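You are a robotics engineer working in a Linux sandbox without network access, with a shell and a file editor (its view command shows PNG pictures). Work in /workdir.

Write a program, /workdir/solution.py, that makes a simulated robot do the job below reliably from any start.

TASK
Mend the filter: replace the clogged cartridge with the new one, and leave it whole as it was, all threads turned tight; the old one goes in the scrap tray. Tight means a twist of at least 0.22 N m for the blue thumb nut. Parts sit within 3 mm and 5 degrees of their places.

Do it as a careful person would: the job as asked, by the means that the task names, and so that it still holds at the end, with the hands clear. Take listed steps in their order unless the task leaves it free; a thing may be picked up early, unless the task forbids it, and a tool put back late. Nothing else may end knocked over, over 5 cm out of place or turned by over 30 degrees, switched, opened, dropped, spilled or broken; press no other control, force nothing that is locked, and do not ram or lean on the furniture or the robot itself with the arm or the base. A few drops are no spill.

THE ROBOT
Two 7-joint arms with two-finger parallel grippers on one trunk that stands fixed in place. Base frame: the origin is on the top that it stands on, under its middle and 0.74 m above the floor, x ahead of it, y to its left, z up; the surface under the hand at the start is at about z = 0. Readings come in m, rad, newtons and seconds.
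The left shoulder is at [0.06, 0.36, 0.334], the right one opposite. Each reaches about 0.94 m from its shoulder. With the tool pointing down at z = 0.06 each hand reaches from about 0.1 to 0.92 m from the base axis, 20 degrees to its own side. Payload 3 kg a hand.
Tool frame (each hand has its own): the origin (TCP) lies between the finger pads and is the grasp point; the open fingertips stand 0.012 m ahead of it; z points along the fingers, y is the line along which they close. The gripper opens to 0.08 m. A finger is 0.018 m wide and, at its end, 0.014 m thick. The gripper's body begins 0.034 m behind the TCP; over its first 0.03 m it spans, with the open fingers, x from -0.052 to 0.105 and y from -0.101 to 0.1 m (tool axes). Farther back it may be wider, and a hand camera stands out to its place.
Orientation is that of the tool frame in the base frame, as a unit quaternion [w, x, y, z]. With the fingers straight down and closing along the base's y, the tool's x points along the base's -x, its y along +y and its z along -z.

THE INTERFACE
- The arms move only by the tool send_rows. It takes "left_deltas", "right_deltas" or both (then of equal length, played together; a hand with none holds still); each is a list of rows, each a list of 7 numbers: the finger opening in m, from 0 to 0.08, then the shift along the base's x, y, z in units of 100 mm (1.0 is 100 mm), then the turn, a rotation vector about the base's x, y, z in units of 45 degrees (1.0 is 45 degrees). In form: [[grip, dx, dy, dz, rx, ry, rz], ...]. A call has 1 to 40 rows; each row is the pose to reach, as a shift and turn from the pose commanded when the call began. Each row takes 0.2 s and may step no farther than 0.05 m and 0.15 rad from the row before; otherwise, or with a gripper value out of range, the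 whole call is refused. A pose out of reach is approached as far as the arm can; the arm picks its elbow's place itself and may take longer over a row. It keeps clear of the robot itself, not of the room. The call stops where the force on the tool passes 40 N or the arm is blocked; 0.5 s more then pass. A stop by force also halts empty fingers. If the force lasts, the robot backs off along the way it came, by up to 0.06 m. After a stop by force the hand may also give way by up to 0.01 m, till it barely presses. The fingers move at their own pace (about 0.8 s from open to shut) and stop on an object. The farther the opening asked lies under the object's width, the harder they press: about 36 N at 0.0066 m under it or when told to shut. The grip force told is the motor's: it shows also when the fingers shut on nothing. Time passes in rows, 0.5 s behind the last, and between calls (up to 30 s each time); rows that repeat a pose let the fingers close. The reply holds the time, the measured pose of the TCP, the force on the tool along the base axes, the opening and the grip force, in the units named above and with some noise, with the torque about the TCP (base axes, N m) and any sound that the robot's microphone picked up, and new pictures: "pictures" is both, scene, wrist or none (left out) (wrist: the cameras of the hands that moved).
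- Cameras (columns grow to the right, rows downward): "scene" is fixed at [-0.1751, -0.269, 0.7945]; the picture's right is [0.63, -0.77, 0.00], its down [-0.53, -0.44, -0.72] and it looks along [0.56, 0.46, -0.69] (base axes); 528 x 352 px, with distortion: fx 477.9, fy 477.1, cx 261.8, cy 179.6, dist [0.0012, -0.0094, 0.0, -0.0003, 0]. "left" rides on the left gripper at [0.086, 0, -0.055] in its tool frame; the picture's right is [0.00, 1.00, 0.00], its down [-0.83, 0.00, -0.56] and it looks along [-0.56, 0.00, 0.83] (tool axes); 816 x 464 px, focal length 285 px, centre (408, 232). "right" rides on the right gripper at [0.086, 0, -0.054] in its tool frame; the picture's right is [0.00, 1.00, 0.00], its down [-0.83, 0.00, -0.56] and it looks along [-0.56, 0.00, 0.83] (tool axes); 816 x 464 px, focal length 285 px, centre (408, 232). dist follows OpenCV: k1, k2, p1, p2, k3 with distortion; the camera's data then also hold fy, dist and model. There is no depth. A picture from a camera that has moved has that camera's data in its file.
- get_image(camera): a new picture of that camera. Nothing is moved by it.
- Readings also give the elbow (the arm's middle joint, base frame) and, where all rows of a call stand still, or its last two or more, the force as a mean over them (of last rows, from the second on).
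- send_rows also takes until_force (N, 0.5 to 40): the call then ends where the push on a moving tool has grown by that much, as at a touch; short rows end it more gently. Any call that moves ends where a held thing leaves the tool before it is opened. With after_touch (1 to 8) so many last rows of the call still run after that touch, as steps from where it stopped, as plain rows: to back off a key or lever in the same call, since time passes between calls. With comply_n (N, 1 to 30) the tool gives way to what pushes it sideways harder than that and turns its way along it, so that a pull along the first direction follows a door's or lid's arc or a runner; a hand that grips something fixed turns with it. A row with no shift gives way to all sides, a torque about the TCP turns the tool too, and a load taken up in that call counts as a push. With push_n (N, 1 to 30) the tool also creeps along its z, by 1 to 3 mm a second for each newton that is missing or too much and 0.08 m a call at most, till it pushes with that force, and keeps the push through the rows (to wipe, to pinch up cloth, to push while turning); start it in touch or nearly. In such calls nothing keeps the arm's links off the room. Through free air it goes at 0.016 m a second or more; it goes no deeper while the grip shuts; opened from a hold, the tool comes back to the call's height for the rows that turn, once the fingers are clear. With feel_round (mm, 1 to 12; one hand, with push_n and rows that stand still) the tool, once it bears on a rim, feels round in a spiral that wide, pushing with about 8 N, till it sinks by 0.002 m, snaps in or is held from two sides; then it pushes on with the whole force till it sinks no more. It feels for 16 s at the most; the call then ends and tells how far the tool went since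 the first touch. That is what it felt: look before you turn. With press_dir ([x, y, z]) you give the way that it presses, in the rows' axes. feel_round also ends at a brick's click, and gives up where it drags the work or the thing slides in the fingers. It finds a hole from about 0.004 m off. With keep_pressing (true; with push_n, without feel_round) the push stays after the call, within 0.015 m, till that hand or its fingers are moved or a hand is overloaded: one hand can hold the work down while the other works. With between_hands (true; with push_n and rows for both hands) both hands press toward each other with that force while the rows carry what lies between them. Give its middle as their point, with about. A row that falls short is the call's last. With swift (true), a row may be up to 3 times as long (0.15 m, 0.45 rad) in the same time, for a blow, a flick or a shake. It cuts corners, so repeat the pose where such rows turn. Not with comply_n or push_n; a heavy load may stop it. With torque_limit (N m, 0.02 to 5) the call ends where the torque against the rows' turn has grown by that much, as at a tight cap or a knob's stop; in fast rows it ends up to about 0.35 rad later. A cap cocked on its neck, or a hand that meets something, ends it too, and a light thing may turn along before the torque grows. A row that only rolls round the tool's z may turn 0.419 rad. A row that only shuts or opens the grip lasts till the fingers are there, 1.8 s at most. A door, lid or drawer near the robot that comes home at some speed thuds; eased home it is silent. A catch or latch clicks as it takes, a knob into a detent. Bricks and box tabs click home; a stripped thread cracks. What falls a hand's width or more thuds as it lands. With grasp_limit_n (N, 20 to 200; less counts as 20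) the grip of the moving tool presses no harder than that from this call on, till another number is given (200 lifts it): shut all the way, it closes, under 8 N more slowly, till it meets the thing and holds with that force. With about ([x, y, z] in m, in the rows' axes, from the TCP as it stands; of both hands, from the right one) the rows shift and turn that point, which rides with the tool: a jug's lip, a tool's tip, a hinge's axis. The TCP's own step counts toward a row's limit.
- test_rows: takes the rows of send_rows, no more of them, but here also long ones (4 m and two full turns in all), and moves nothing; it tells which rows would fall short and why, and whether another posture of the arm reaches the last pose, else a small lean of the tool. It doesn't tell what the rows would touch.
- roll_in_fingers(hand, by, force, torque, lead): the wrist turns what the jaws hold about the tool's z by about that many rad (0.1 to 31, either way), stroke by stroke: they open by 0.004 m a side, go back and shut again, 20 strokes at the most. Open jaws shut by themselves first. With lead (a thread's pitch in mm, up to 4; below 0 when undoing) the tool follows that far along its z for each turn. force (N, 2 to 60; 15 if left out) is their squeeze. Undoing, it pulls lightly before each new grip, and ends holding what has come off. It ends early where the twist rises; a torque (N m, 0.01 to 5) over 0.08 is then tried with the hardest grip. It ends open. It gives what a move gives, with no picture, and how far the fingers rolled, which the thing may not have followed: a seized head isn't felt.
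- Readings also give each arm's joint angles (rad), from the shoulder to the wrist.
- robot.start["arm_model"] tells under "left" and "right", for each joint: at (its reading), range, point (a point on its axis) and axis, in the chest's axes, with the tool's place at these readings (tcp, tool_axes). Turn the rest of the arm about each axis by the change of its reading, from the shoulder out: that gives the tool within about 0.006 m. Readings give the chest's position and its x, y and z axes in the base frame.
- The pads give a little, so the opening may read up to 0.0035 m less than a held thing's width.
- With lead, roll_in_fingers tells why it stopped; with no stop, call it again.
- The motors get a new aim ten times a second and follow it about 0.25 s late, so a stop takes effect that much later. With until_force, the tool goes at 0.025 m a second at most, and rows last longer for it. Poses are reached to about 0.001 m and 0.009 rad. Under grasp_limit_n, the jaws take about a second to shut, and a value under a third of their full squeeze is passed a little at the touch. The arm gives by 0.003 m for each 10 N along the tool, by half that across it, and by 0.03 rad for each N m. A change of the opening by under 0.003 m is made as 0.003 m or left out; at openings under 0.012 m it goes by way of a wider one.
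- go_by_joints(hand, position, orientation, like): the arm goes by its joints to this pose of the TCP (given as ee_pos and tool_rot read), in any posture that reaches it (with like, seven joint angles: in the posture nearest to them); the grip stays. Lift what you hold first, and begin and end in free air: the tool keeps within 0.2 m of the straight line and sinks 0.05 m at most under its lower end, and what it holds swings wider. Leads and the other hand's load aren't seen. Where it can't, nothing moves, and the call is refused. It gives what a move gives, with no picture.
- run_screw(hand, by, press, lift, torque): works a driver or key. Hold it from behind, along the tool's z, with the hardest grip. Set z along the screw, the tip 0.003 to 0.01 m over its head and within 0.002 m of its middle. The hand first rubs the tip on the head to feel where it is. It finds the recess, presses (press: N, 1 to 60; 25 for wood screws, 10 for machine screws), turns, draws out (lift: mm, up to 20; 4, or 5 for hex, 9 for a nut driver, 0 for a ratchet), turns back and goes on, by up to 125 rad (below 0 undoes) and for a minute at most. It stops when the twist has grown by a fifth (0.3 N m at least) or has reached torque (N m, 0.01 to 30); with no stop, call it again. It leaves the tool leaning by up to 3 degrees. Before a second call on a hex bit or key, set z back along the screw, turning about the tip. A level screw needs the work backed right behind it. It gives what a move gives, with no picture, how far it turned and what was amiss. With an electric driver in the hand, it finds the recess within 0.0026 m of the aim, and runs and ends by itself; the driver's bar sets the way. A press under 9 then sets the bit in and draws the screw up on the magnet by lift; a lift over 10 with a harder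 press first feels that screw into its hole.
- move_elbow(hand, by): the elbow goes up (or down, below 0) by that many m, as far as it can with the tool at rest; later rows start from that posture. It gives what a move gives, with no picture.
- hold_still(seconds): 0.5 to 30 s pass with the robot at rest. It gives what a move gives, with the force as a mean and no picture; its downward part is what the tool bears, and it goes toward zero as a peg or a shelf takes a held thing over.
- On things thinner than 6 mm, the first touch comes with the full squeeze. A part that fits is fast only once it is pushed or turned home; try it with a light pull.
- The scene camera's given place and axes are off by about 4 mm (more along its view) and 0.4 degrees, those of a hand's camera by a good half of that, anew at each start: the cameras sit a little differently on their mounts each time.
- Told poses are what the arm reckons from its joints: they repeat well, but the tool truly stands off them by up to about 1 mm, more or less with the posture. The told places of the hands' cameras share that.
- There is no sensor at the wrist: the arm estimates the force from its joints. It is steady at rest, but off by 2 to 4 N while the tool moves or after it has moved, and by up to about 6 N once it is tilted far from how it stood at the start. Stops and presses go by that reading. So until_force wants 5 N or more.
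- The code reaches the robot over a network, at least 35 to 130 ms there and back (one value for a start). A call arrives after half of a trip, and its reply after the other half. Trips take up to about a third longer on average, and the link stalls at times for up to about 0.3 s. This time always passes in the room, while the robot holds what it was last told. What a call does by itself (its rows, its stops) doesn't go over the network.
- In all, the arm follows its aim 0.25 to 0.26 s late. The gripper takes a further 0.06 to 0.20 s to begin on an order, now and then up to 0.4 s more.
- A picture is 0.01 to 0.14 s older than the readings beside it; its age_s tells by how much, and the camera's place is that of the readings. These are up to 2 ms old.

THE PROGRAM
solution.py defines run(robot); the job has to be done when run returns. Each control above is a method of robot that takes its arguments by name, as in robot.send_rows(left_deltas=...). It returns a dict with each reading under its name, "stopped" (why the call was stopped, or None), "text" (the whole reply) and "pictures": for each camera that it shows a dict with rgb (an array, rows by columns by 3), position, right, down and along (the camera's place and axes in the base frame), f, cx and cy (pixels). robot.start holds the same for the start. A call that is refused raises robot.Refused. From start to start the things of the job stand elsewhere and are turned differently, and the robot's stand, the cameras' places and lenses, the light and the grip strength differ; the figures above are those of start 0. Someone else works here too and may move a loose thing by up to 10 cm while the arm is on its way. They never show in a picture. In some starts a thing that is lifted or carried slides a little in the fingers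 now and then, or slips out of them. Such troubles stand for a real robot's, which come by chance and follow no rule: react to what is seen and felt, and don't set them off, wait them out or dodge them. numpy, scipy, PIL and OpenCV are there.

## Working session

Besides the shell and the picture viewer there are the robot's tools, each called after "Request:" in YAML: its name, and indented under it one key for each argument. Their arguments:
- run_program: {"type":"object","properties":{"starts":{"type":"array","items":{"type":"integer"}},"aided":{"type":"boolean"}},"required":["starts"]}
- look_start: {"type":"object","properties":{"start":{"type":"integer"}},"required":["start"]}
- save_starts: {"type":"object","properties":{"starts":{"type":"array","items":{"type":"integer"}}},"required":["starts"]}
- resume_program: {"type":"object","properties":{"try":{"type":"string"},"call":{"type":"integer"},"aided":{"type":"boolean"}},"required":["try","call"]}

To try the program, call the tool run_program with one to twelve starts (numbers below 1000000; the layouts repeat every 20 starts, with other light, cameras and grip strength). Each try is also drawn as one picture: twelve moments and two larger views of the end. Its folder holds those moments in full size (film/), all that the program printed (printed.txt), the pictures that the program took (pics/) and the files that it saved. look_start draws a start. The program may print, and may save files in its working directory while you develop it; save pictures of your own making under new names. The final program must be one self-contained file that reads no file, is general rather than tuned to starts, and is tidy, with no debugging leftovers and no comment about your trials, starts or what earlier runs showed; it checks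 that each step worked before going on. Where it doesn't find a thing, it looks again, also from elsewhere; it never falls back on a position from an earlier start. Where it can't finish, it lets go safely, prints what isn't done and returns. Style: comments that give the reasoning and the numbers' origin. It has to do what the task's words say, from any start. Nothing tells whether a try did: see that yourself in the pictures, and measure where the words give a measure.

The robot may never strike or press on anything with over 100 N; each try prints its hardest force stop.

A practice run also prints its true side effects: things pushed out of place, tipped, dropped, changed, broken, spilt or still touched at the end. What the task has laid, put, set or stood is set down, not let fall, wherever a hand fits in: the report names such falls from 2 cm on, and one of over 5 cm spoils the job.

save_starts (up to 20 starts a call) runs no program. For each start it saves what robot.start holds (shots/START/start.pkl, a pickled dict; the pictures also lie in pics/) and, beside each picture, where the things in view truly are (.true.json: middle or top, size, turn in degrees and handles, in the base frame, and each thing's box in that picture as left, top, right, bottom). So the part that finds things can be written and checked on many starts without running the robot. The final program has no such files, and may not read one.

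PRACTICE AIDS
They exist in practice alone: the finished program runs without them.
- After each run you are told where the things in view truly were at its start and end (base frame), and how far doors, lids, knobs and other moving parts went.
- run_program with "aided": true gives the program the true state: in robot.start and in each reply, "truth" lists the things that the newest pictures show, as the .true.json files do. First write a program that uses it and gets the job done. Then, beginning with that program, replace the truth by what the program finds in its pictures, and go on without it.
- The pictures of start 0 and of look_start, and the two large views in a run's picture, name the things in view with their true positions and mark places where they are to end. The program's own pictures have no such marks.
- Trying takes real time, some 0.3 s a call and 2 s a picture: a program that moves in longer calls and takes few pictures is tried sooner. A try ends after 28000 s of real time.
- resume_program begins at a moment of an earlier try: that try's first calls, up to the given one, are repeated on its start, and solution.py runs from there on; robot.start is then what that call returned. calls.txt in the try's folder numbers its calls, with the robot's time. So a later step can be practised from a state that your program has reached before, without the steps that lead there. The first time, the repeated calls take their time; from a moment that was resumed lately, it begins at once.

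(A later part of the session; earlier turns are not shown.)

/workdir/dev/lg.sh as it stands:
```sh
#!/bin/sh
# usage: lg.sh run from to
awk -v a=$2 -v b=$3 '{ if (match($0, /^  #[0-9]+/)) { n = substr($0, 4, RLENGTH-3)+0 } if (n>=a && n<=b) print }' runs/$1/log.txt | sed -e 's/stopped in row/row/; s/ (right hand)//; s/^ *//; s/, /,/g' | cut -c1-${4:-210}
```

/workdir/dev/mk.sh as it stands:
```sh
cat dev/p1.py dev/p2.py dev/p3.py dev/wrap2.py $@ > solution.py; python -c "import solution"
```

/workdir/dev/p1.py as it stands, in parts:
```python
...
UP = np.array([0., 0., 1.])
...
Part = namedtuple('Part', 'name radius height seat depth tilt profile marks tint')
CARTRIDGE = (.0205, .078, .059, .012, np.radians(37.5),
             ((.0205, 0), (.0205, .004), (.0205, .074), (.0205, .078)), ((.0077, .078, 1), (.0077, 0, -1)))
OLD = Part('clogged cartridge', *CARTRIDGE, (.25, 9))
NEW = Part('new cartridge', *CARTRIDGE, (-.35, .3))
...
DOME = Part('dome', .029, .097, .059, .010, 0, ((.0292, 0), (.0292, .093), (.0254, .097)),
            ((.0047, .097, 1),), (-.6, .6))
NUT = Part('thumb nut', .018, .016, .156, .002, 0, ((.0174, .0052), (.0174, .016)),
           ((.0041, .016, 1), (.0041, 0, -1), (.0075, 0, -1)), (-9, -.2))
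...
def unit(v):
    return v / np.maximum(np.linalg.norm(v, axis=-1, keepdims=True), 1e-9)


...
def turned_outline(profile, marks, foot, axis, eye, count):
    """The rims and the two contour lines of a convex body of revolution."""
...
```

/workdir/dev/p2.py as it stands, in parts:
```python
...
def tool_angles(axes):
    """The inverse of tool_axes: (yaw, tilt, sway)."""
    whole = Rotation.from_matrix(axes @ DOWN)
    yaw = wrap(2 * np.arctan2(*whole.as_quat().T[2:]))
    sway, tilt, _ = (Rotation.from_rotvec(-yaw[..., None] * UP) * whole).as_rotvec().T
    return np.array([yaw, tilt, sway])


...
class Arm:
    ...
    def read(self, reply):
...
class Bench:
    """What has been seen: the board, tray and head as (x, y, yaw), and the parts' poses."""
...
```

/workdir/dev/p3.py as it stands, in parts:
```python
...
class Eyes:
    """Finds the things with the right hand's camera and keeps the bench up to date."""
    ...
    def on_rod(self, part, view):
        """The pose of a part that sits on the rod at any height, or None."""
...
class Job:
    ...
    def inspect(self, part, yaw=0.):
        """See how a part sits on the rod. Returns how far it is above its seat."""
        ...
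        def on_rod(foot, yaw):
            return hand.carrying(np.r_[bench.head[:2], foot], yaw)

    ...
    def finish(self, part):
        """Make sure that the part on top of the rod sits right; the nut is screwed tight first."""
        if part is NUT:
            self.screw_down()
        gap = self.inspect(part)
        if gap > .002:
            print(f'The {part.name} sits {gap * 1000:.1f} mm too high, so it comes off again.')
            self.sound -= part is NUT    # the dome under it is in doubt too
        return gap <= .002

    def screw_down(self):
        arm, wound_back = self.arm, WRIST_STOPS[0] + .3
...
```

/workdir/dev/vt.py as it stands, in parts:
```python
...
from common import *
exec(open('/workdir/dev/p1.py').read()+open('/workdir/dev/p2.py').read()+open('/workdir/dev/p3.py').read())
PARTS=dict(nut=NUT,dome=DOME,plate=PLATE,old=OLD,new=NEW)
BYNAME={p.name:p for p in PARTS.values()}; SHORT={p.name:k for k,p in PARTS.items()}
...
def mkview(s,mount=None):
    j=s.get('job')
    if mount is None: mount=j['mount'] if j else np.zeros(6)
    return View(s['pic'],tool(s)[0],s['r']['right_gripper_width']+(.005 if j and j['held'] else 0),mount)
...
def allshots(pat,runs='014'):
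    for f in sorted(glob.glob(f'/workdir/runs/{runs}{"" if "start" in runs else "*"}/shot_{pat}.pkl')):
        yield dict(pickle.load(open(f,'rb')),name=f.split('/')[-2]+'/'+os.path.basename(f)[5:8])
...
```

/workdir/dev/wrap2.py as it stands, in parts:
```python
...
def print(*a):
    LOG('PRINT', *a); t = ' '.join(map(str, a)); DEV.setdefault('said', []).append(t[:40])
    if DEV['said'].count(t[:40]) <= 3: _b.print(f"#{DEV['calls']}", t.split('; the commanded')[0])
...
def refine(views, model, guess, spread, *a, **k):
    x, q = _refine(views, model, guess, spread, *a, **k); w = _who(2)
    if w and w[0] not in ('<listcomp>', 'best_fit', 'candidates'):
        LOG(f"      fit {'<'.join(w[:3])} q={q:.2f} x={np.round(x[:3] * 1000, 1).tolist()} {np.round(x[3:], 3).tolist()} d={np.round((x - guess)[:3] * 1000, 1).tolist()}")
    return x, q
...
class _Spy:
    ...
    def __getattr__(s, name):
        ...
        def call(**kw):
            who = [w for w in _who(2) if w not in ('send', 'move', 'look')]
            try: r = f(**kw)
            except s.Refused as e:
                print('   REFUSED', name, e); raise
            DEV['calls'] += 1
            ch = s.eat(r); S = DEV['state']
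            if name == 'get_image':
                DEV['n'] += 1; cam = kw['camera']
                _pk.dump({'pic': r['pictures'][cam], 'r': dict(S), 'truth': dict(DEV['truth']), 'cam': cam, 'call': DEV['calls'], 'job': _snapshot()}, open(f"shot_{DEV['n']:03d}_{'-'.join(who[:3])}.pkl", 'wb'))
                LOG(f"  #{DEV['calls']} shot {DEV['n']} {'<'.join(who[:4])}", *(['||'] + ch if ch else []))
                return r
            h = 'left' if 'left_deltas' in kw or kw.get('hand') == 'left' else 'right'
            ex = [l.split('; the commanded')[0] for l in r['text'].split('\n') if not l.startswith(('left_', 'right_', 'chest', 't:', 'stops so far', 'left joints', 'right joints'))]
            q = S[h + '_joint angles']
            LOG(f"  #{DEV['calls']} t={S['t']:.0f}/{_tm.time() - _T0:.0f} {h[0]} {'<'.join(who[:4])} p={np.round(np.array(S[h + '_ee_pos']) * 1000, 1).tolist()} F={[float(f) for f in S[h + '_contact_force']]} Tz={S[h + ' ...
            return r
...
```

View /workdir/dev/a.png

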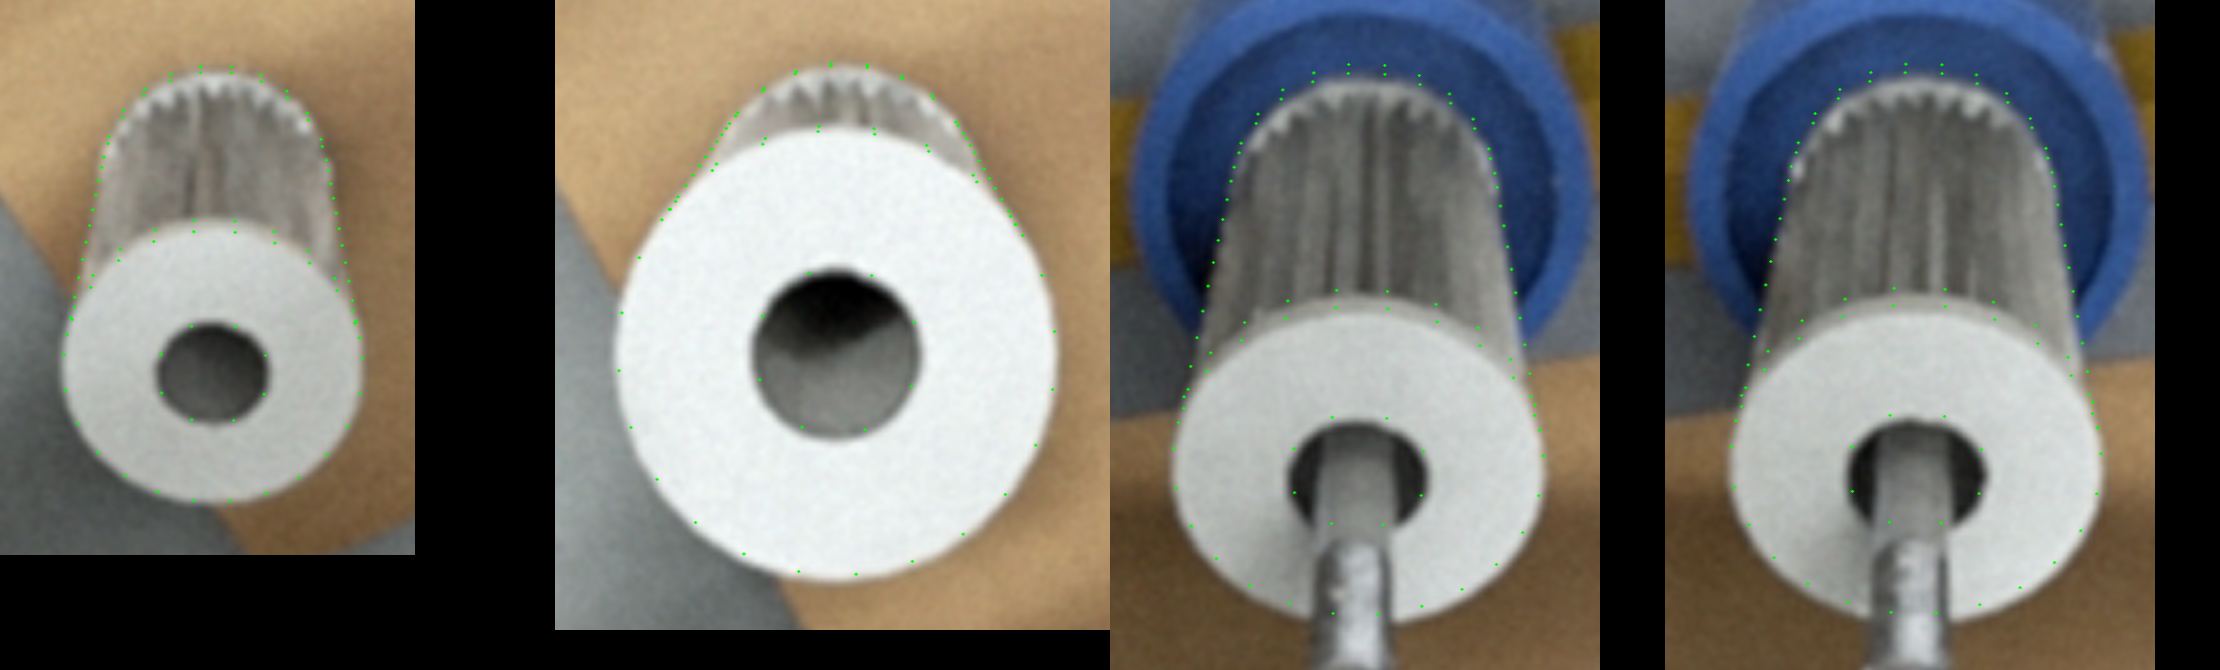

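```bash
cd /workdir && cat > dev/h8.py <<'E'
import sys; sys.path.insert(0,'dev')
from vt import *
runs=sys.argv[1]
def rimfit(v,c,r,z,side=None):
    # free radius & xy of a single circle at height z
    def model(x,eye,count):
        a=np.arange(96)*2*np.pi/96; d=np.c_[np.cos(a),np.sin(a),0*a]
        P=np.r_[c[:2],z]+x[0]*d; T=np.cross(UP,d); W=np.ones(96,bool)
        if side is not None: W=(d@unit((eye-P[0])*[1,1,0]))>.3
        return P,T,W
    return refine([v],model,[r],[.002],(3,2,1.5))
for key,part,z0 in (('new',NEW,.048),('new',NEW,.098),('old',OLD,.098),('old',OLD,.052)):
    R=[]
    for s in allshots('*',runs):
        t=s['truth'].get(key); j=s['job']
        if not t or j['held'] or abs(t['centre'][2]-z0)>.0006 or 'dome' in j['stack'] and z0==.098 or 'pressure plate' in j['stack'] and z0==.098: continue
        if not np.any(j['mount']): continue
        v=mkview(s); c=np.array(t['centre'])
        if np.hypot(*(v.tcp-c)[:2])>.02: continue
        def model(x,eye,count):
            p=part._replace(profile=((x[4],x[5]),(x[4],x[6]),(x[2],x[7]),(x[2],.078)),marks=((x[3],.078,1),))
            prof=p.profile
            a=turned_outline(prof[:2],(),np.r_[x[:2],z0-.039],UP,eye,count); b=turned_outline(prof[2:],p.marks,np.r_[x[:2],z0-.039],UP,eye,count)
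            # only the near halves of the lower rims
            f=unit((eye-np.r_[x[:2],0])*[1,1,0]); wa=a[2]&(((a[0]-np.r_[x[:2],0])@f)>.008)&(a[0][:,2]<z0-.039+x[5]+1e-4)
            n=count
            keep=np.r_[np.arange(n),np.arange(len(b[0])-n-n//3,len(b[0]))]
            return np.vstack([a[0][:n],b[0][keep]]),np.vstack([a[1][:n],b[1][keep]]),np.r_[wa[:n],b[2][keep]]
        x,q=refine([v],model,[c[0],c[1],.0208,.0077,.0208,0,.004,.074],[.002,.002,.001,.001,1e-5,.003,1e-5,.002],(4,3,2,1.5,1.5))
        R.append(np.r_[(x[:2]-c[:2])*1000,x[[2,3,5,7]]*1000,q,np.linalg.norm(v.eye-c)*1000,np.degrees(tool_angles(v.tool)[1])])
    R=np.array(R); print(key,z0,'dx dy rcap rbore foot capunder q dist tilt'); print(np.round(R,2))
E
python dev/h8.py 015
```

```text
new 0.048 dx dy rcap rbore foot capunder q dist tilt
[[ 5.0000e-02  2.0000e-01  2.0890e+01  7.4800e+00  2.5100e+00  7.5010e+01
   8.5000e-01  2.3295e+02 -8.0000e-02]
 [ 3.0000e-01  1.4000e-01  2.0660e+01  7.2500e+00 -2.6000e-01  7.5100e+01
   7.8000e-01  2.3328e+02  4.0000e-02]
 [ 2.9000e-01  8.0000e-02  2.0780e+01  7.4700e+00  2.6600e+00  7.4500e+01
   8.1000e-01  2.3232e+02 -2.3000e-01]
 [-9.0000e-02 -4.0000e-01  2.0930e+01  7.5200e+00  2.2700e+00  7.4940e+01
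   8.4000e-01  2.3298e+02  6.0000e-02]
 [-2.8000e-01  1.0000e-01  2.0640e+01  7.2200e+00  6.6000e-01  7.5550e+01
   7.8000e-01  2.3328e+02 -2.6000e-01]
 [-1.9000e-01  8.0000e-02  2.0780e+01  7.4800e+00  2.6800e+00  7.4370e+01
   8.2000e-01  2.3298e+02 -1.6000e-01]
 [ 1.1000e-01 -3.2000e-01  2.0790e+01  7.8100e+00  1.1900e+00  7.4390e+01
   8.8000e-01  1.7867e+02  3.7310e+01]
 [ 1.4000e-01 -4.5000e-01  2.0840e+01  8.0100e+00  1.0000e+00  7.4240e+01
   8.3000e-01  1.3979e+02  3.7340e+01]
 [ 5.2000e-01  1.0000e-01  2.0800e+01  7.5300e+00  2.9600e+00  7.4660e+01
   8.3000e-01  2.3289e+02 -2.2000e-01]
 [ 6.6000e-01  8.0000e-02  2.0780e+01  7.5600e+00  2.8200e+00  7.4570e+01
   8.4000e-01  2.3274e+02 -4.4000e-01]
 [ 1.0500e+00  1.3000e-01  2.0840e+01  7.8500e+00  1.1500e+00  7.4950e+01
   9.0000e-01  1.7852e+02  3.7090e+01]
 [ 1.0600e+00  1.2000e-01  2.0830e+01  7.9900e+00  1.1700e+00  7.4690e+01
   8.3000e-01  1.3988e+02  3.7090e+01]
 [-5.0000e-02  2.2000e-01  2.0810e+01  7.5300e+00  2.4900e+00  7.5100e+01
   8.4000e-01  2.3372e+02  3.9000e-01]
 [-2.7000e-01  4.5000e-01  2.0800e+01  7.5600e+00  2.5100e+00  7.4860e+01
   8.4000e-01  2.3394e+02  4.2000e-01]
 [ 3.6000e-01  3.5000e-01  2.0850e+01  7.8200e+00  1.2200e+00  7.4690e+01
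   8.8000e-01  1.7827e+02  3.7400e+01]
 [ 1.3000e-01  2.4000e-01  2.0850e+01  7.9600e+00  1.7500e+00  7.4360e+01
   8.2000e-01  1.4010e+02  3.7410e+01]
 [-2.0000e-01  7.1000e-01  2.0780e+01  7.6200e+00  2.0200e+00  7.4590e+01
   8.5000e-01  2.3318e+02 -8.0000e-02]
 [-6.0000e-02  4.8000e-01  2.0620e+01  7.3900e+00  2.4600e+00  7.4980e+01
   8.4000e-01  2.3274e+02 -2.0000e-02]
 [-4.0000e-01  2.6000e-01  2.0750e+01  7.5900e+00  1.6000e+00  7.4510e+01
   8.5000e-01  2.3247e+02 -1.0000e-02]
 [ 6.0000e-02  1.3000e-01  2.0760e+01  7.8100e+00  5.9000e-01  7.4440e+01
   9.3000e-01  1.7744e+02  3.7380e+01]
 [ 1.9000e-01  2.8000e-01  2.0760e+01  7.9500e+00  1.0700e+00  7.3950e+01
   8.5000e-01  1.3866e+02  3.7400e+01]]
new 0.098 dx dy rcap rbore foot capunder q dist tilt
[[ 5.7000e-01  6.3000e-01  2.0960e+01  7.6200e+00  1.6700e+00  7.4080e+01
   7.5000e-01  1.9229e+02 -2.6000e-01]
 [ 5.9000e-01  6.4000e-01  2.0930e+01  7.6400e+00  2.0700e+00  7.3930e+01
   7.6000e-01  1.8788e+02 -2.2000e-01]
 [ 5.9000e-01  6.6000e-01  2.0810e+01  7.7100e+00  1.4100e+00  7.4690e+01
   8.5000e-01  1.8106e+02  3.7120e+01]
 [ 1.0400e+00  5.2000e-01  2.0800e+01  7.9100e+00  1.4700e+00  7.4100e+01
   7.1000e-01  1.4214e+02  3.7120e+01]
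 [ 4.8000e-01 -3.2000e-01  2.0970e+01  7.5600e+00  1.7900e+00  7.4140e+01
   7.5000e-01  1.9225e+02 -1.5000e-01]
 [ 2.9000e-01 -2.8000e-01  2.0970e+01  7.6500e+00  1.5600e+00  7.4060e+01
   7.7000e-01  1.8804e+02 -1.0000e-01]
 [ 6.5000e-01 -3.9000e-01  2.0850e+01  7.6800e+00  1.0200e+00  7.4920e+01
   8.5000e-01  1.8166e+02  3.7710e+01]
 [ 7.0000e-01 -4.5000e-01  2.0720e+01  7.8900e+00  1.5000e+00  7.4010e+01
   7.0000e-01  1.4223e+02  3.7710e+01]
 [ 3.3000e-01 -8.0000e-02  2.0950e+01  7.5600e+00  2.3200e+00  7.4100e+01
   7.7000e-01  1.9307e+02  0.0000e+00]
 [ 5.6000e-01  2.0000e-01  2.0730e+01  7.6400e+00  1.9400e+00  7.3820e+01
   7.6000e-01  1.9159e+02 -4.8000e-01]]
old 0.098 dx dy rcap rbore foot capunder q dist tilt
[[-4.2000e-01  4.4000e-01  2.0680e+01  7.5300e+00  3.2000e+00  7.3530e+01
   5.6000e-01  1.8784e+02 -3.1000e-01]
 [-1.6000e-01  3.7000e-01  2.0750e+01  7.5900e+00  2.2000e-01  7.4740e+01
   6.8000e-01  1.7895e+02  3.7630e+01]
 [-3.4000e-01  4.7000e-01  2.0720e+01  7.8500e+00  4.7000e-01  7.3880e+01
   5.7000e-01  1.3978e+02  3.7620e+01]
 [-3.0000e-02  2.7000e-01  2.0480e+01  7.6900e+00  3.3400e+00  7.2790e+01
   6.4000e-01  1.8738e+02 -2.2000e-01]
 [-9.0000e-02  3.6000e-01  2.0610e+01  7.6500e+00  1.6000e-01  7.4740e+01
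   7.0000e-01  1.7700e+02  3.7190e+01]
 [ 7.0000e-02  5.0000e-01  2.0600e+01  7.8800e+00  4.0000e-01  7.3780e+01
   6.1000e-01  1.3781e+02  3.7190e+01]]
old 0.052 dx dy rcap rbore foot capunder q dist tilt
[[ 3.3000e-01  5.0000e-02  2.0630e+01  7.5700e+00  3.7000e+00  7.3860e+01
   7.7000e-01  2.2872e+02 -3.0000e-02]
 [ 5.1000e-01  4.2000e-01  2.0660e+01  7.4200e+00  1.3300e+00  7.4750e+01
   8.4000e-01  2.7409e+02 -6.0000e-02]
 [ 4.5000e-01  3.6000e-01  2.0670e+01  7.5900e+00  4.3700e+00  7.3630e+01
   8.2000e-01  2.2872e+02 -6.0000e-02]]
```

```bash
cd /workdir && python - <<'E'
s=open('dev/p1.py').read()
s=s.replace('''CARTRIDGE = (.0205, .078, .059, .012, np.radians(37.5),
             ((.0205, 0), (.0205, .004), (.0205, .074), (.0205, .078)), ((.0077, .078, 1), (.0077, 0, -1)))''','''CARTRIDGE = (.0205, .078, .059, .012, np.radians(37.5),
             [(.02075, height) for height in (0, .0035, .0745, .078)], ((.0077, .078, 1), (.0077, 0, -1)))''').replace('[(.02075, height) for height in (0, .0035, .0745, .078)]','tuple((.02075, height) for height in (0, .0035, .0745, .078))')
open('dev/p1.py','w').write(s)
s=open('dev/p3.py').read()
s=s.replace('''        gap = self.inspect(part)
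        if gap > .002:
            print(f'The {part.name} sits {gap * 1000:.1f} mm too high, so it comes off again.')
            self.sound -= part is NUT    # the dome under it is in doubt too
        return gap <= .002
''','''        gap = self.inspect(part)
        if gap < (.002 if part in (DOME, NUT) else .003):    # the dome can catch only 3 mm above its seat
            return True
        print(f'The {part.name} sits {gap * 1000:.1f} mm too high, so it comes off again.')
        self.sound -= part is NUT    # the dome under it is in doubt too
        return False
''')
open('dev/p3.py','w').write(s)
E
cat > dev/h9.py <<'E'
import sys; sys.path.insert(0,'dev')
from vt import *
for s in allshots('*inspect*',sys.argv[1]):
    j=s['job']; part=BYNAME[j['stack'][-1]]; v=mkview(s); b=Bench(); b.head=j['head']
    e=Eyes.__new__(Eyes); e.bench=b
    p=e.on_rod(part,v); print(s['name'],SHORT[part.name],None if p is None else np.round(p[:3]*1000,1),s['truth'][SHORT[part.name]]['centre'])
E
python dev/h9.py 015; sh dev/lg.sh 015_start12 150 305 200 | grep -v "jaws<\|go<rise\|^#[0-9]* shot [0-9]* [a-z_<]*$\|look_at<\|roll<screw" | cut -c1-200 | tail -n 75
```

```text
015_start0/010 nut [294.4 206.3 164.8] [0.294, 0.206, 0.164]
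015_start0/046 new [294.9 206.6  99. ] [0.295, 0.206, 0.098]
015_start0/056 new [295.1 206.6  98.7] [0.295, 0.207, 0.098]
015_start0/066 new [295.  206.9  98.6] [0.295, 0.207, 0.098]
015_start0/071 plate [294.8 206.9 143. ] [0.294, 0.207, 0.143]
015_start0/076 dome [295.  206.8 108.1] [0.295, 0.207, 0.108]
015_start0/081 nut [294.7 206.2 171.6] [0.295, 0.206, 0.171]
015_start0/083 nut [295.  206.4 164.4] [0.295, 0.206, 0.164]
015_start12/010 nut [380.1 -83.6 163.8] [0.38, -0.084, 0.164]
015_start12/034 new [380.5 -82.9  98. ] [0.38, -0.083, 0.098]
015_start12/039 plate [380.1 -83.5 143. ] [0.38, -0.084, 0.143]
015_start12/044 dome [380.1 -83.2 108. ] [0.38, -0.083, 0.108]
015_start12/050 nut [379.7 -83.4 171.4] [0.38, -0.084, 0.171]
015_start12/052 nut [380.3 -83.3 163.5] [0.38, -0.083, 0.164]
fit find_flat<find_head<inspect q=0.60 x=[380.2,-83.3,84.8] [] d=[0.3,0.0,-1.3]
best on_rod<inspect<finish q=0.66 x=[380.4,-83.5,142.7] [-0.0,-0.0,1.0] d=[0.3,-0.2,-1.3]
fit fit_at_rest<track<sight q=0.61 x=[450.6,63.1,57.7] [-0.0,-0.0,1.0] d=[0.1,-0.1,0.2]
#186 t=326/493 r go<travel<pick<put_on p=[450.5,63.1,201.2] F=[-1.1,-0.6,0.7] Tz=0.02 w=0.0801 q4=2.10 q7=1.03 head pan,tilt: [-0.115,1.047]
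#188 t=330/496 r go<lower<pick<put_on p=[450.7,63.1,136.3] F=[-1.2,-1.5,0.5] Tz=0.06 w=0.0801 q4=2.11 q7=1.13 head pan,tilt: [-0.115,1.047]
fit fit_at_rest<track<sight q=0.54 x=[450.2,63.4,58.0] [-0.0,-0.0,1.0] d=[-0.4,0.3,0.5]
#190 t=333/498 r go<lower<pick<put_on p=[450.9,62.9,96.3] F=[-1.3,0.4,0.5] Tz=0.05 w=0.0801 q4=2.10 q7=1.17 head pan,tilt: [-0.115,1.047]
fit fit_at_rest<track<sight q=0.53 x=[450.0,63.0,58.2] [-0.0,-0.0,1.0] d=[-0.6,-0.1,0.7]
#195 t=340/511 r go<travel<thread_on<put_on p=[380.7,-83.6,276.9] F=[-0.2,-0.3,-0.9] Tz=0.06 w=0.0573 q4=2.54 q7=0.47 head pan,tilt: [-0.115,1.047] || dome=[0.38,-0.084,0.238] tilt 0 yaw -85.0
best check_hold<thread_on<put_on q=0.46 x=[-0.6,-0.1,-0.0] [0.002] d=[-0.6,-0.1,-0.0]
best check_hold<thread_on<put_on q=0.45 x=[-0.7,-0.2,-0.0] [0.002] d=[-0.7,-0.2,-0.0]
best check_hold<thread_on<put_on q=0.45 x=[-0.7,-0.2,-0.0] [0.003] d=[-0.7,-0.2,-0.0]
fit thread_on<put_on q=0.61 x=[379.9,-83.3,85.6] [] d=[-0.2,0.1,0.8]
#197 t=341/513 r go<thread_on<put_on p=[381.1,-83.4,272.6] F=[-0.5,0.4,-0.6] Tz=0.04 w=0.0573 q4=2.54 q7=0.48 head pan,tilt: [-0.115,1.047] || dome=[0.38,-0.083,0.234] tilt 0 yaw -85.0
#198 t=346/519 r go<lower<lower_exactly<thread_on p=[380.5,-83.3,181.8] F=[-0.6,-0.2,0.4] Tz=0.08 w=0.0573 q4=2.63 q7=0.58 head pan,tilt: [-0.115,1.047] || dome=[0.38,-0.083,0.143] tilt 0 yaw -85.0
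#199 t=347/521 r go<lower_exactly<thread_on<put_on p=[381.1,-83.3,177.6] F=[-0.7,-0.6,0.8] Tz=0.06 w=0.0573 q4=2.64 q7=0.59 head pan,tilt: [-0.115,1.047] || dome=[0.38,-0.083,0.139] tilt 0 yaw -85.0
#200 t=348/522 r go<lower_exactly<thread_on<put_on p=[381.2,-83.0,174.0] F=[-1.4,-0.8,0.4] Tz=-0.01 w=0.0573 q4=2.64 q7=0.60 head pan,tilt: [-0.115,1.047] || dome=[0.381,-0.083,0.135] tilt 0 yaw -85.0
#201 t=353/529 r sink<thread_on<put_on p=[380.7,-83.0,146.4] F=[-1.7,-0.5,-0.4] Tz=0.09 w=0.0573 q4=2.65 q7=0.69 head pan,tilt: [-0.115,1.047] row 20: the force on the tool changed by as much as was a
fit find_flat<find_head<inspect q=0.58 x=[380.2,-83.4,87.2] [] d=[0.2,-0.1,1.6]
best on_rod<inspect<finish q=0.56 x=[380.3,-83.2,107.9] [-0.001,0.0,1.0] d=[0.1,0.2,1.4]
fit fit_at_rest<track<sight q=0.76 x=[271.5,6.7,16.8] [-0.0,-0.0,1.0] d=[0.1,0.1,-0.2]
#208 t=359/536 r go<travel<pick<put_on p=[271.4,7.1,201.3] F=[-0.7,-1.6,1.4] Tz=0.12 w=0.0801 q4=2.62 q7=1.05 head pan,tilt: [-0.115,1.047]
#210 t=367/542 r go<lower<pick<put_on p=[271.1,6.1,62.7] F=[-1.1,-0.7,0.4] Tz=0.1 w=0.058 q4=2.60 q7=1.82 head pan,tilt: [-0.115,1.047]
fit fit_at_rest<track<sight q=0.75 x=[270.5,6.6,18.1] [-0.0,0.0,1.0] d=[-1.0,-0.1,1.1]
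#212 t=370/545 r go<lower<pick<put_on p=[271.6,6.9,22.8] F=[-2.0,-1.2,0.7] Tz=0.15 w=0.058 q4=2.55 q7=1.88 head pan,tilt: [-0.115,1.047]
fit fit_at_rest<track<sight q=0.68 x=[270.0,6.8,18.3] [-0.0,0.0,1.0] d=[-1.5,0.1,1.3]
#217 t=376/555 r go<travel<thread_on<put_on p=[381.7,-83.5,202.6] F=[-1.0,-1.0,1.0] Tz=0.16 w=0.0348 q4=2.62 q7=0.59 head pan,tilt: [-0.115,1.047] || nut=[0.382,-0.084,0.197] tilt 0 yaw -82.0
best check_hold<thread_on<put_on q=0.54 x=[-0.6,0.5,-0.1] [0.003] d=[-0.6,0.5,-0.1]
best check_hold<thread_on<put_on q=0.54 x=[-1.1,0.2,-0.1] [0.002] d=[-1.1,0.2,-0.1]
best check_hold<thread_on<put_on q=0.62 x=[-0.1,1.6,0.0] [0.009] d=[-0.1,-0.4,0.0]
fit thread_on<put_on q=0.56 x=[380.1,-83.4,85.8] [] d=[-0.0,0.0,-1.4]
#219 t=377/557 r go<thread_on<put_on p=[380.5,-83.1,199.1] F=[-0.1,-1.3,0.8] Tz=0.18 w=0.0348 q4=2.63 q7=0.61 head pan,tilt: [-0.115,1.047] || nut=[0.381,-0.083,0.193] tilt 0 yaw -82.0
#220 t=378/558 r go<lower<lower_exactly<thread_on p=[380.5,-83.2,198.1] F=[-0.3,-1.2,0.8] Tz=0.14 w=0.0348 q4=2.63 q7=0.61 head pan,tilt: [-0.115,1.047]
#221 t=379/560 r go<lower_exactly<thread_on<put_on p=[380.7,-82.8,194.3] F=[0.1,-1.0,0.8] Tz=0.08 w=0.0348 q4=2.63 q7=0.61 head pan,tilt: [-0.115,1.047] || nut=[0.381,-0.083,0.188] tilt 0 yaw -82.0
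#222 t=381/561 r go<lower_exactly<thread_on<put_on p=[381.4,-83.6,189.9] F=[-0.7,-0.9,1.1] Tz=0.07 w=0.0348 q4=2.63 q7=0.61 head pan,tilt: [-0.115,1.047] || nut=[0.381,-0.084,0.184] tilt 0 yaw -82.0
#223 t=382/563 r sink<thread_on<put_on p=[381.4,-83.5,187.6] F=[-1.3,-1.0,0.9] Tz=0.05 w=0.0348 q4=2.63 q7=0.61 head pan,tilt: [-0.115,1.047] row 3: the force on the tool changed by as much as was ask
best check_hold<thread_on<put_on q=0.50 x=[-0.3,0.2,-0.0] [0.001] d=[-0.3,0.2,-0.0]
best check_hold<thread_on<put_on q=0.51 x=[-0.2,0.2,-0.1] [0.002] d=[-0.2,0.2,-0.1]
best check_hold<thread_on<put_on q=0.61 x=[0.1,0.4,0.0] [0.025] d=[0.1,0.4,0.0]
#225 t=385/573 r feel<thread_on<put_on p=[380.3,-83.6,177.4] F=[-2.0,-0.4,0.9] Tz=0.2 w=0.0347 q4=2.64 q7=0.63 the right tool went since the first touch: [-0.0012,-0.0002,-0.0103] head pan,tilt: [-0.1
#226 t=387/576 r sink<feel<thread_on<put_on p=[380.3,-83.6,177.4] F=[-2.2,-0.6,1.2] Tz=0.21 w=0.0347 q4=2.64 q7=0.63 head pan,tilt: [-0.115,1.047] row 3: the force on the tool changed by as much as wa
fit find_flat<find_head<inspect q=0.41 x=[380.1,-83.0,79.8] [] d=[-0.0,0.3,-6.0]
best on_rod<inspect<reach_nut q=0.82 x=[379.8,-83.3,171.6] [-0.0,-0.0,1.0] d=[-0.3,-0.3,-0.4]
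#232 t=398/586 r go<reach_nut<screw_down<finish p=[380.0,-83.3,214.6] F=[-2.2,-0.3,-0.9] Tz=0.16 w=0.0796 q4=2.62 q7=-3.17 head pan,tilt: [-0.115,1.047]
#233 t=399/586 r roll<reach_nut<screw_down<finish p=[380.1,-83.3,214.6] F=[-2.0,0.3,-0.2] Tz=0.09 w=0.0796 q4=2.62 q7=-3.35 head pan,tilt: [-0.115,1.047]
#235 t=402/588 r go<lower<lower_exactly<reach_nut p=[380.6,-83.0,185.5] F=[-0.7,-0.3,0.2] Tz=0.1 w=0.0496 q4=2.64 q7=-3.34 head pan,tilt: [-0.115,1.047]
#236 t=403/589 r go<lower_exactly<reach_nut<screw_down p=[379.5,-82.8,181.2] F=[-0.4,-0.7,0.1] Tz=0.11 w=0.0496 q4=2.64 q7=-3.34 head pan,tilt: [-0.115,1.047]
#237 t=404/590 r go<lower_exactly<reach_nut<screw_down p=[380.4,-83.3,177.5] F=[-0.8,-0.7,0.3] Tz=0.1 w=0.0496 q4=2.64 q7=-3.34 head pan,tilt: [-0.115,1.047]
fit fit_at_rest<track<reach_nut q=0.68 x=[379.6,-83.9,171.9] [0.0,-0.0,1.0] d=[-0.2,-0.5,0.3]
#266 t=466/722 r go<screw_down<finish p=[380.4,-83.4,170.7] F=[-1.4,0.1,-0.3] Tz=0.1 w=0.0459 q4=2.64 q7=-2.94 head pan,tilt: [-0.115,1.047]
#267 t=468/723 r roll<tighten<screw_down<finish p=[379.9,-83.2,171.3] F=[-2.1,0.3,0.9] Tz=0.16 w=0.0459 q4=2.65 q7=-1.00 head pan,tilt: [-0.115,1.047]
#269 t=470/730 r roll<tighten<screw_down<finish p=[380.1,-83.4,171.3] F=[-1.8,-0.7,0.5] Tz=0.07 w=0.0337 q4=2.65 q7=-0.94 head pan,tilt: [-0.115,1.047]
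#270 t=471/732 r roll<tighten<screw_down<finish p=[380.1,-83.4,171.3] F=[-1.3,-1.3,0.2] Tz=0.1 w=0.0337 q4=2.65 q7=-0.87 head pan,tilt: [-0.115,1.047]
#271 t=472/736 r roll<tighten<screw_down<finish p=[380.1,-83.3,171.2] F=[0.6,-0.2,0.3] Tz=-0.01 w=0.0328 q4=2.65 q7=-0.81 head pan,tilt: [-0.115,1.047]
#272 t=473/739 r roll<tighten<screw_down<finish p=[380.2,-83.3,171.2] F=[-0.1,-1.2,0.4] Tz=0.02 w=0.0328 q4=2.65 q7=-0.73 head pan,tilt: [-0.115,1.047]
#273 t=474/742 r roll<tighten<screw_down<finish p=[380.2,-83.3,171.2] F=[-0.7,-0.4,1.1] Tz=0.13 w=0.0328 q4=2.65 q7=-0.67 head pan,tilt: [-0.115,1.047]
#274 t=474/745 r roll<tighten<screw_down<finish p=[380.2,-83.3,171.2] F=[-0.2,-0.1,0.7] Tz=0.09 w=0.0328 q4=2.65 q7=-0.60 head pan,tilt: [-0.115,1.047]
#275 t=475/748 r roll<tighten<screw_down<finish p=[380.2,-83.3,171.2] F=[-0.6,-0.9,1.7] Tz=0.11 w=0.0328 q4=2.65 q7=-0.53 head pan,tilt: [-0.115,1.047]
#276 t=476/752 r roll<tighten<screw_down<finish p=[380.2,-83.4,171.2] F=[0.6,-0.7,1.9] Tz=0.12 w=0.0328 q4=2.65 q7=-0.46 head pan,tilt: [-0.115,1.047]
#277 t=477/755 r roll<tighten<screw_down<finish p=[380.2,-83.4,171.2] F=[1.1,-0.1,1.0] Tz=0.11 w=0.0328 q4=2.65 q7=-0.40 head pan,tilt: [-0.115,1.047]
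#278 t=478/758 r roll<tighten<screw_down<finish p=[380.2,-83.3,171.1] F=[0.2,-1.2,1.6] Tz=0.18 w=0.0328 q4=2.64 q7=-0.32 head pan,tilt: [-0.115,1.047]
#279 t=478/761 r roll<tighten<screw_down<finish p=[380.2,-83.3,171.1] F=[0.4,-1.7,1.5] Tz=0.13 w=0.0328 q4=2.64 q7=-0.26 head pan,tilt: [-0.115,1.047]
#280 t=479/765 r roll<tighten<screw_down<finish p=[380.2,-83.3,171.1] F=[0.6,-1.1,1.3] Tz=0.13 w=0.0328 q4=2.64 q7=-0.18 head pan,tilt: [-0.115,1.047]
#281 t=480/768 r roll<tighten<screw_down<finish p=[380.2,-83.3,171.1] F=[0.1,-1.9,1.5] Tz=0.18 w=0.0328 q4=2.64 q7=-0.12 head pan,tilt: [-0.115,1.047]
#291 t=500/819 r go<screw_down<finish p=[380.1,-83.2,170.5] F=[-1.0,-0.3,1.0] Tz=0.15 w=0.0466 q4=2.65 q7=-3.26 head pan,tilt: [-0.115,1.047]
#292 t=502/821 r roll<tighten<screw_down<finish p=[380.2,-83.4,170.5] F=[-2.3,-0.6,-0.2] Tz=0.13 w=0.0466 q4=2.65 q7=-1.01 head pan,tilt: [-0.115,1.047]
#294 t=504/827 r roll<tighten<screw_down<finish p=[379.9,-83.2,170.4] F=[-0.6,-0.7,-0.5] Tz=0.44 w=0.0335 q4=2.65 q7=-0.96 head pan,tilt: [-0.115,1.047]
#295 t=505/831 r roll<tighten<screw_down<finish p=[379.9,-83.2,170.4] F=[-2.8,-1.8,1.5] Tz=0.71 w=0.0337 q4=2.65 q7=-0.89 head pan,tilt: [-0.115,1.047]
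PRINT The thumb nut is tight,at about 0.62 N m.
fit find_flat<find_head<inspect q=0.57 x=[380.1,-83.2,84.5] [] d=[0.0,-0.2,4.7]
best on_rod<inspect<finish q=0.73 x=[380.3,-83.3,163.6] [0.0,-0.0,1.0] d=[0.1,-0.1,0.6]
#300 t=513/840 r go<travel<look_at p=[363.1,186.2,259.9] F=[-2.1,-0.9,1.3] Tz=0.11 w=0.0796 q4=1.85 q7=1.22 head pan,tilt: [-0.115,1.047]
fit find_flat<find_tray q=0.45 x=[362.2,186.0,48.7] [] d=[-0.8,0.1,2.5]
fit fit_at_rest<track<look_over q=0.70 x=[357.3,185.3,52.2] [-0.0,-0.0,1.0] d=[0.0,0.3,0.2]
PRINT The filter is mended,and the clogged cartridge is in the tray.
```

```bash
cd /workdir && sed -i "s/'stops so far', 'left joints'/'stops so far', 'head pan', 'left joints'/" dev/wrap2.py && sh dev/mk.sh
```

```text
(no output)
```

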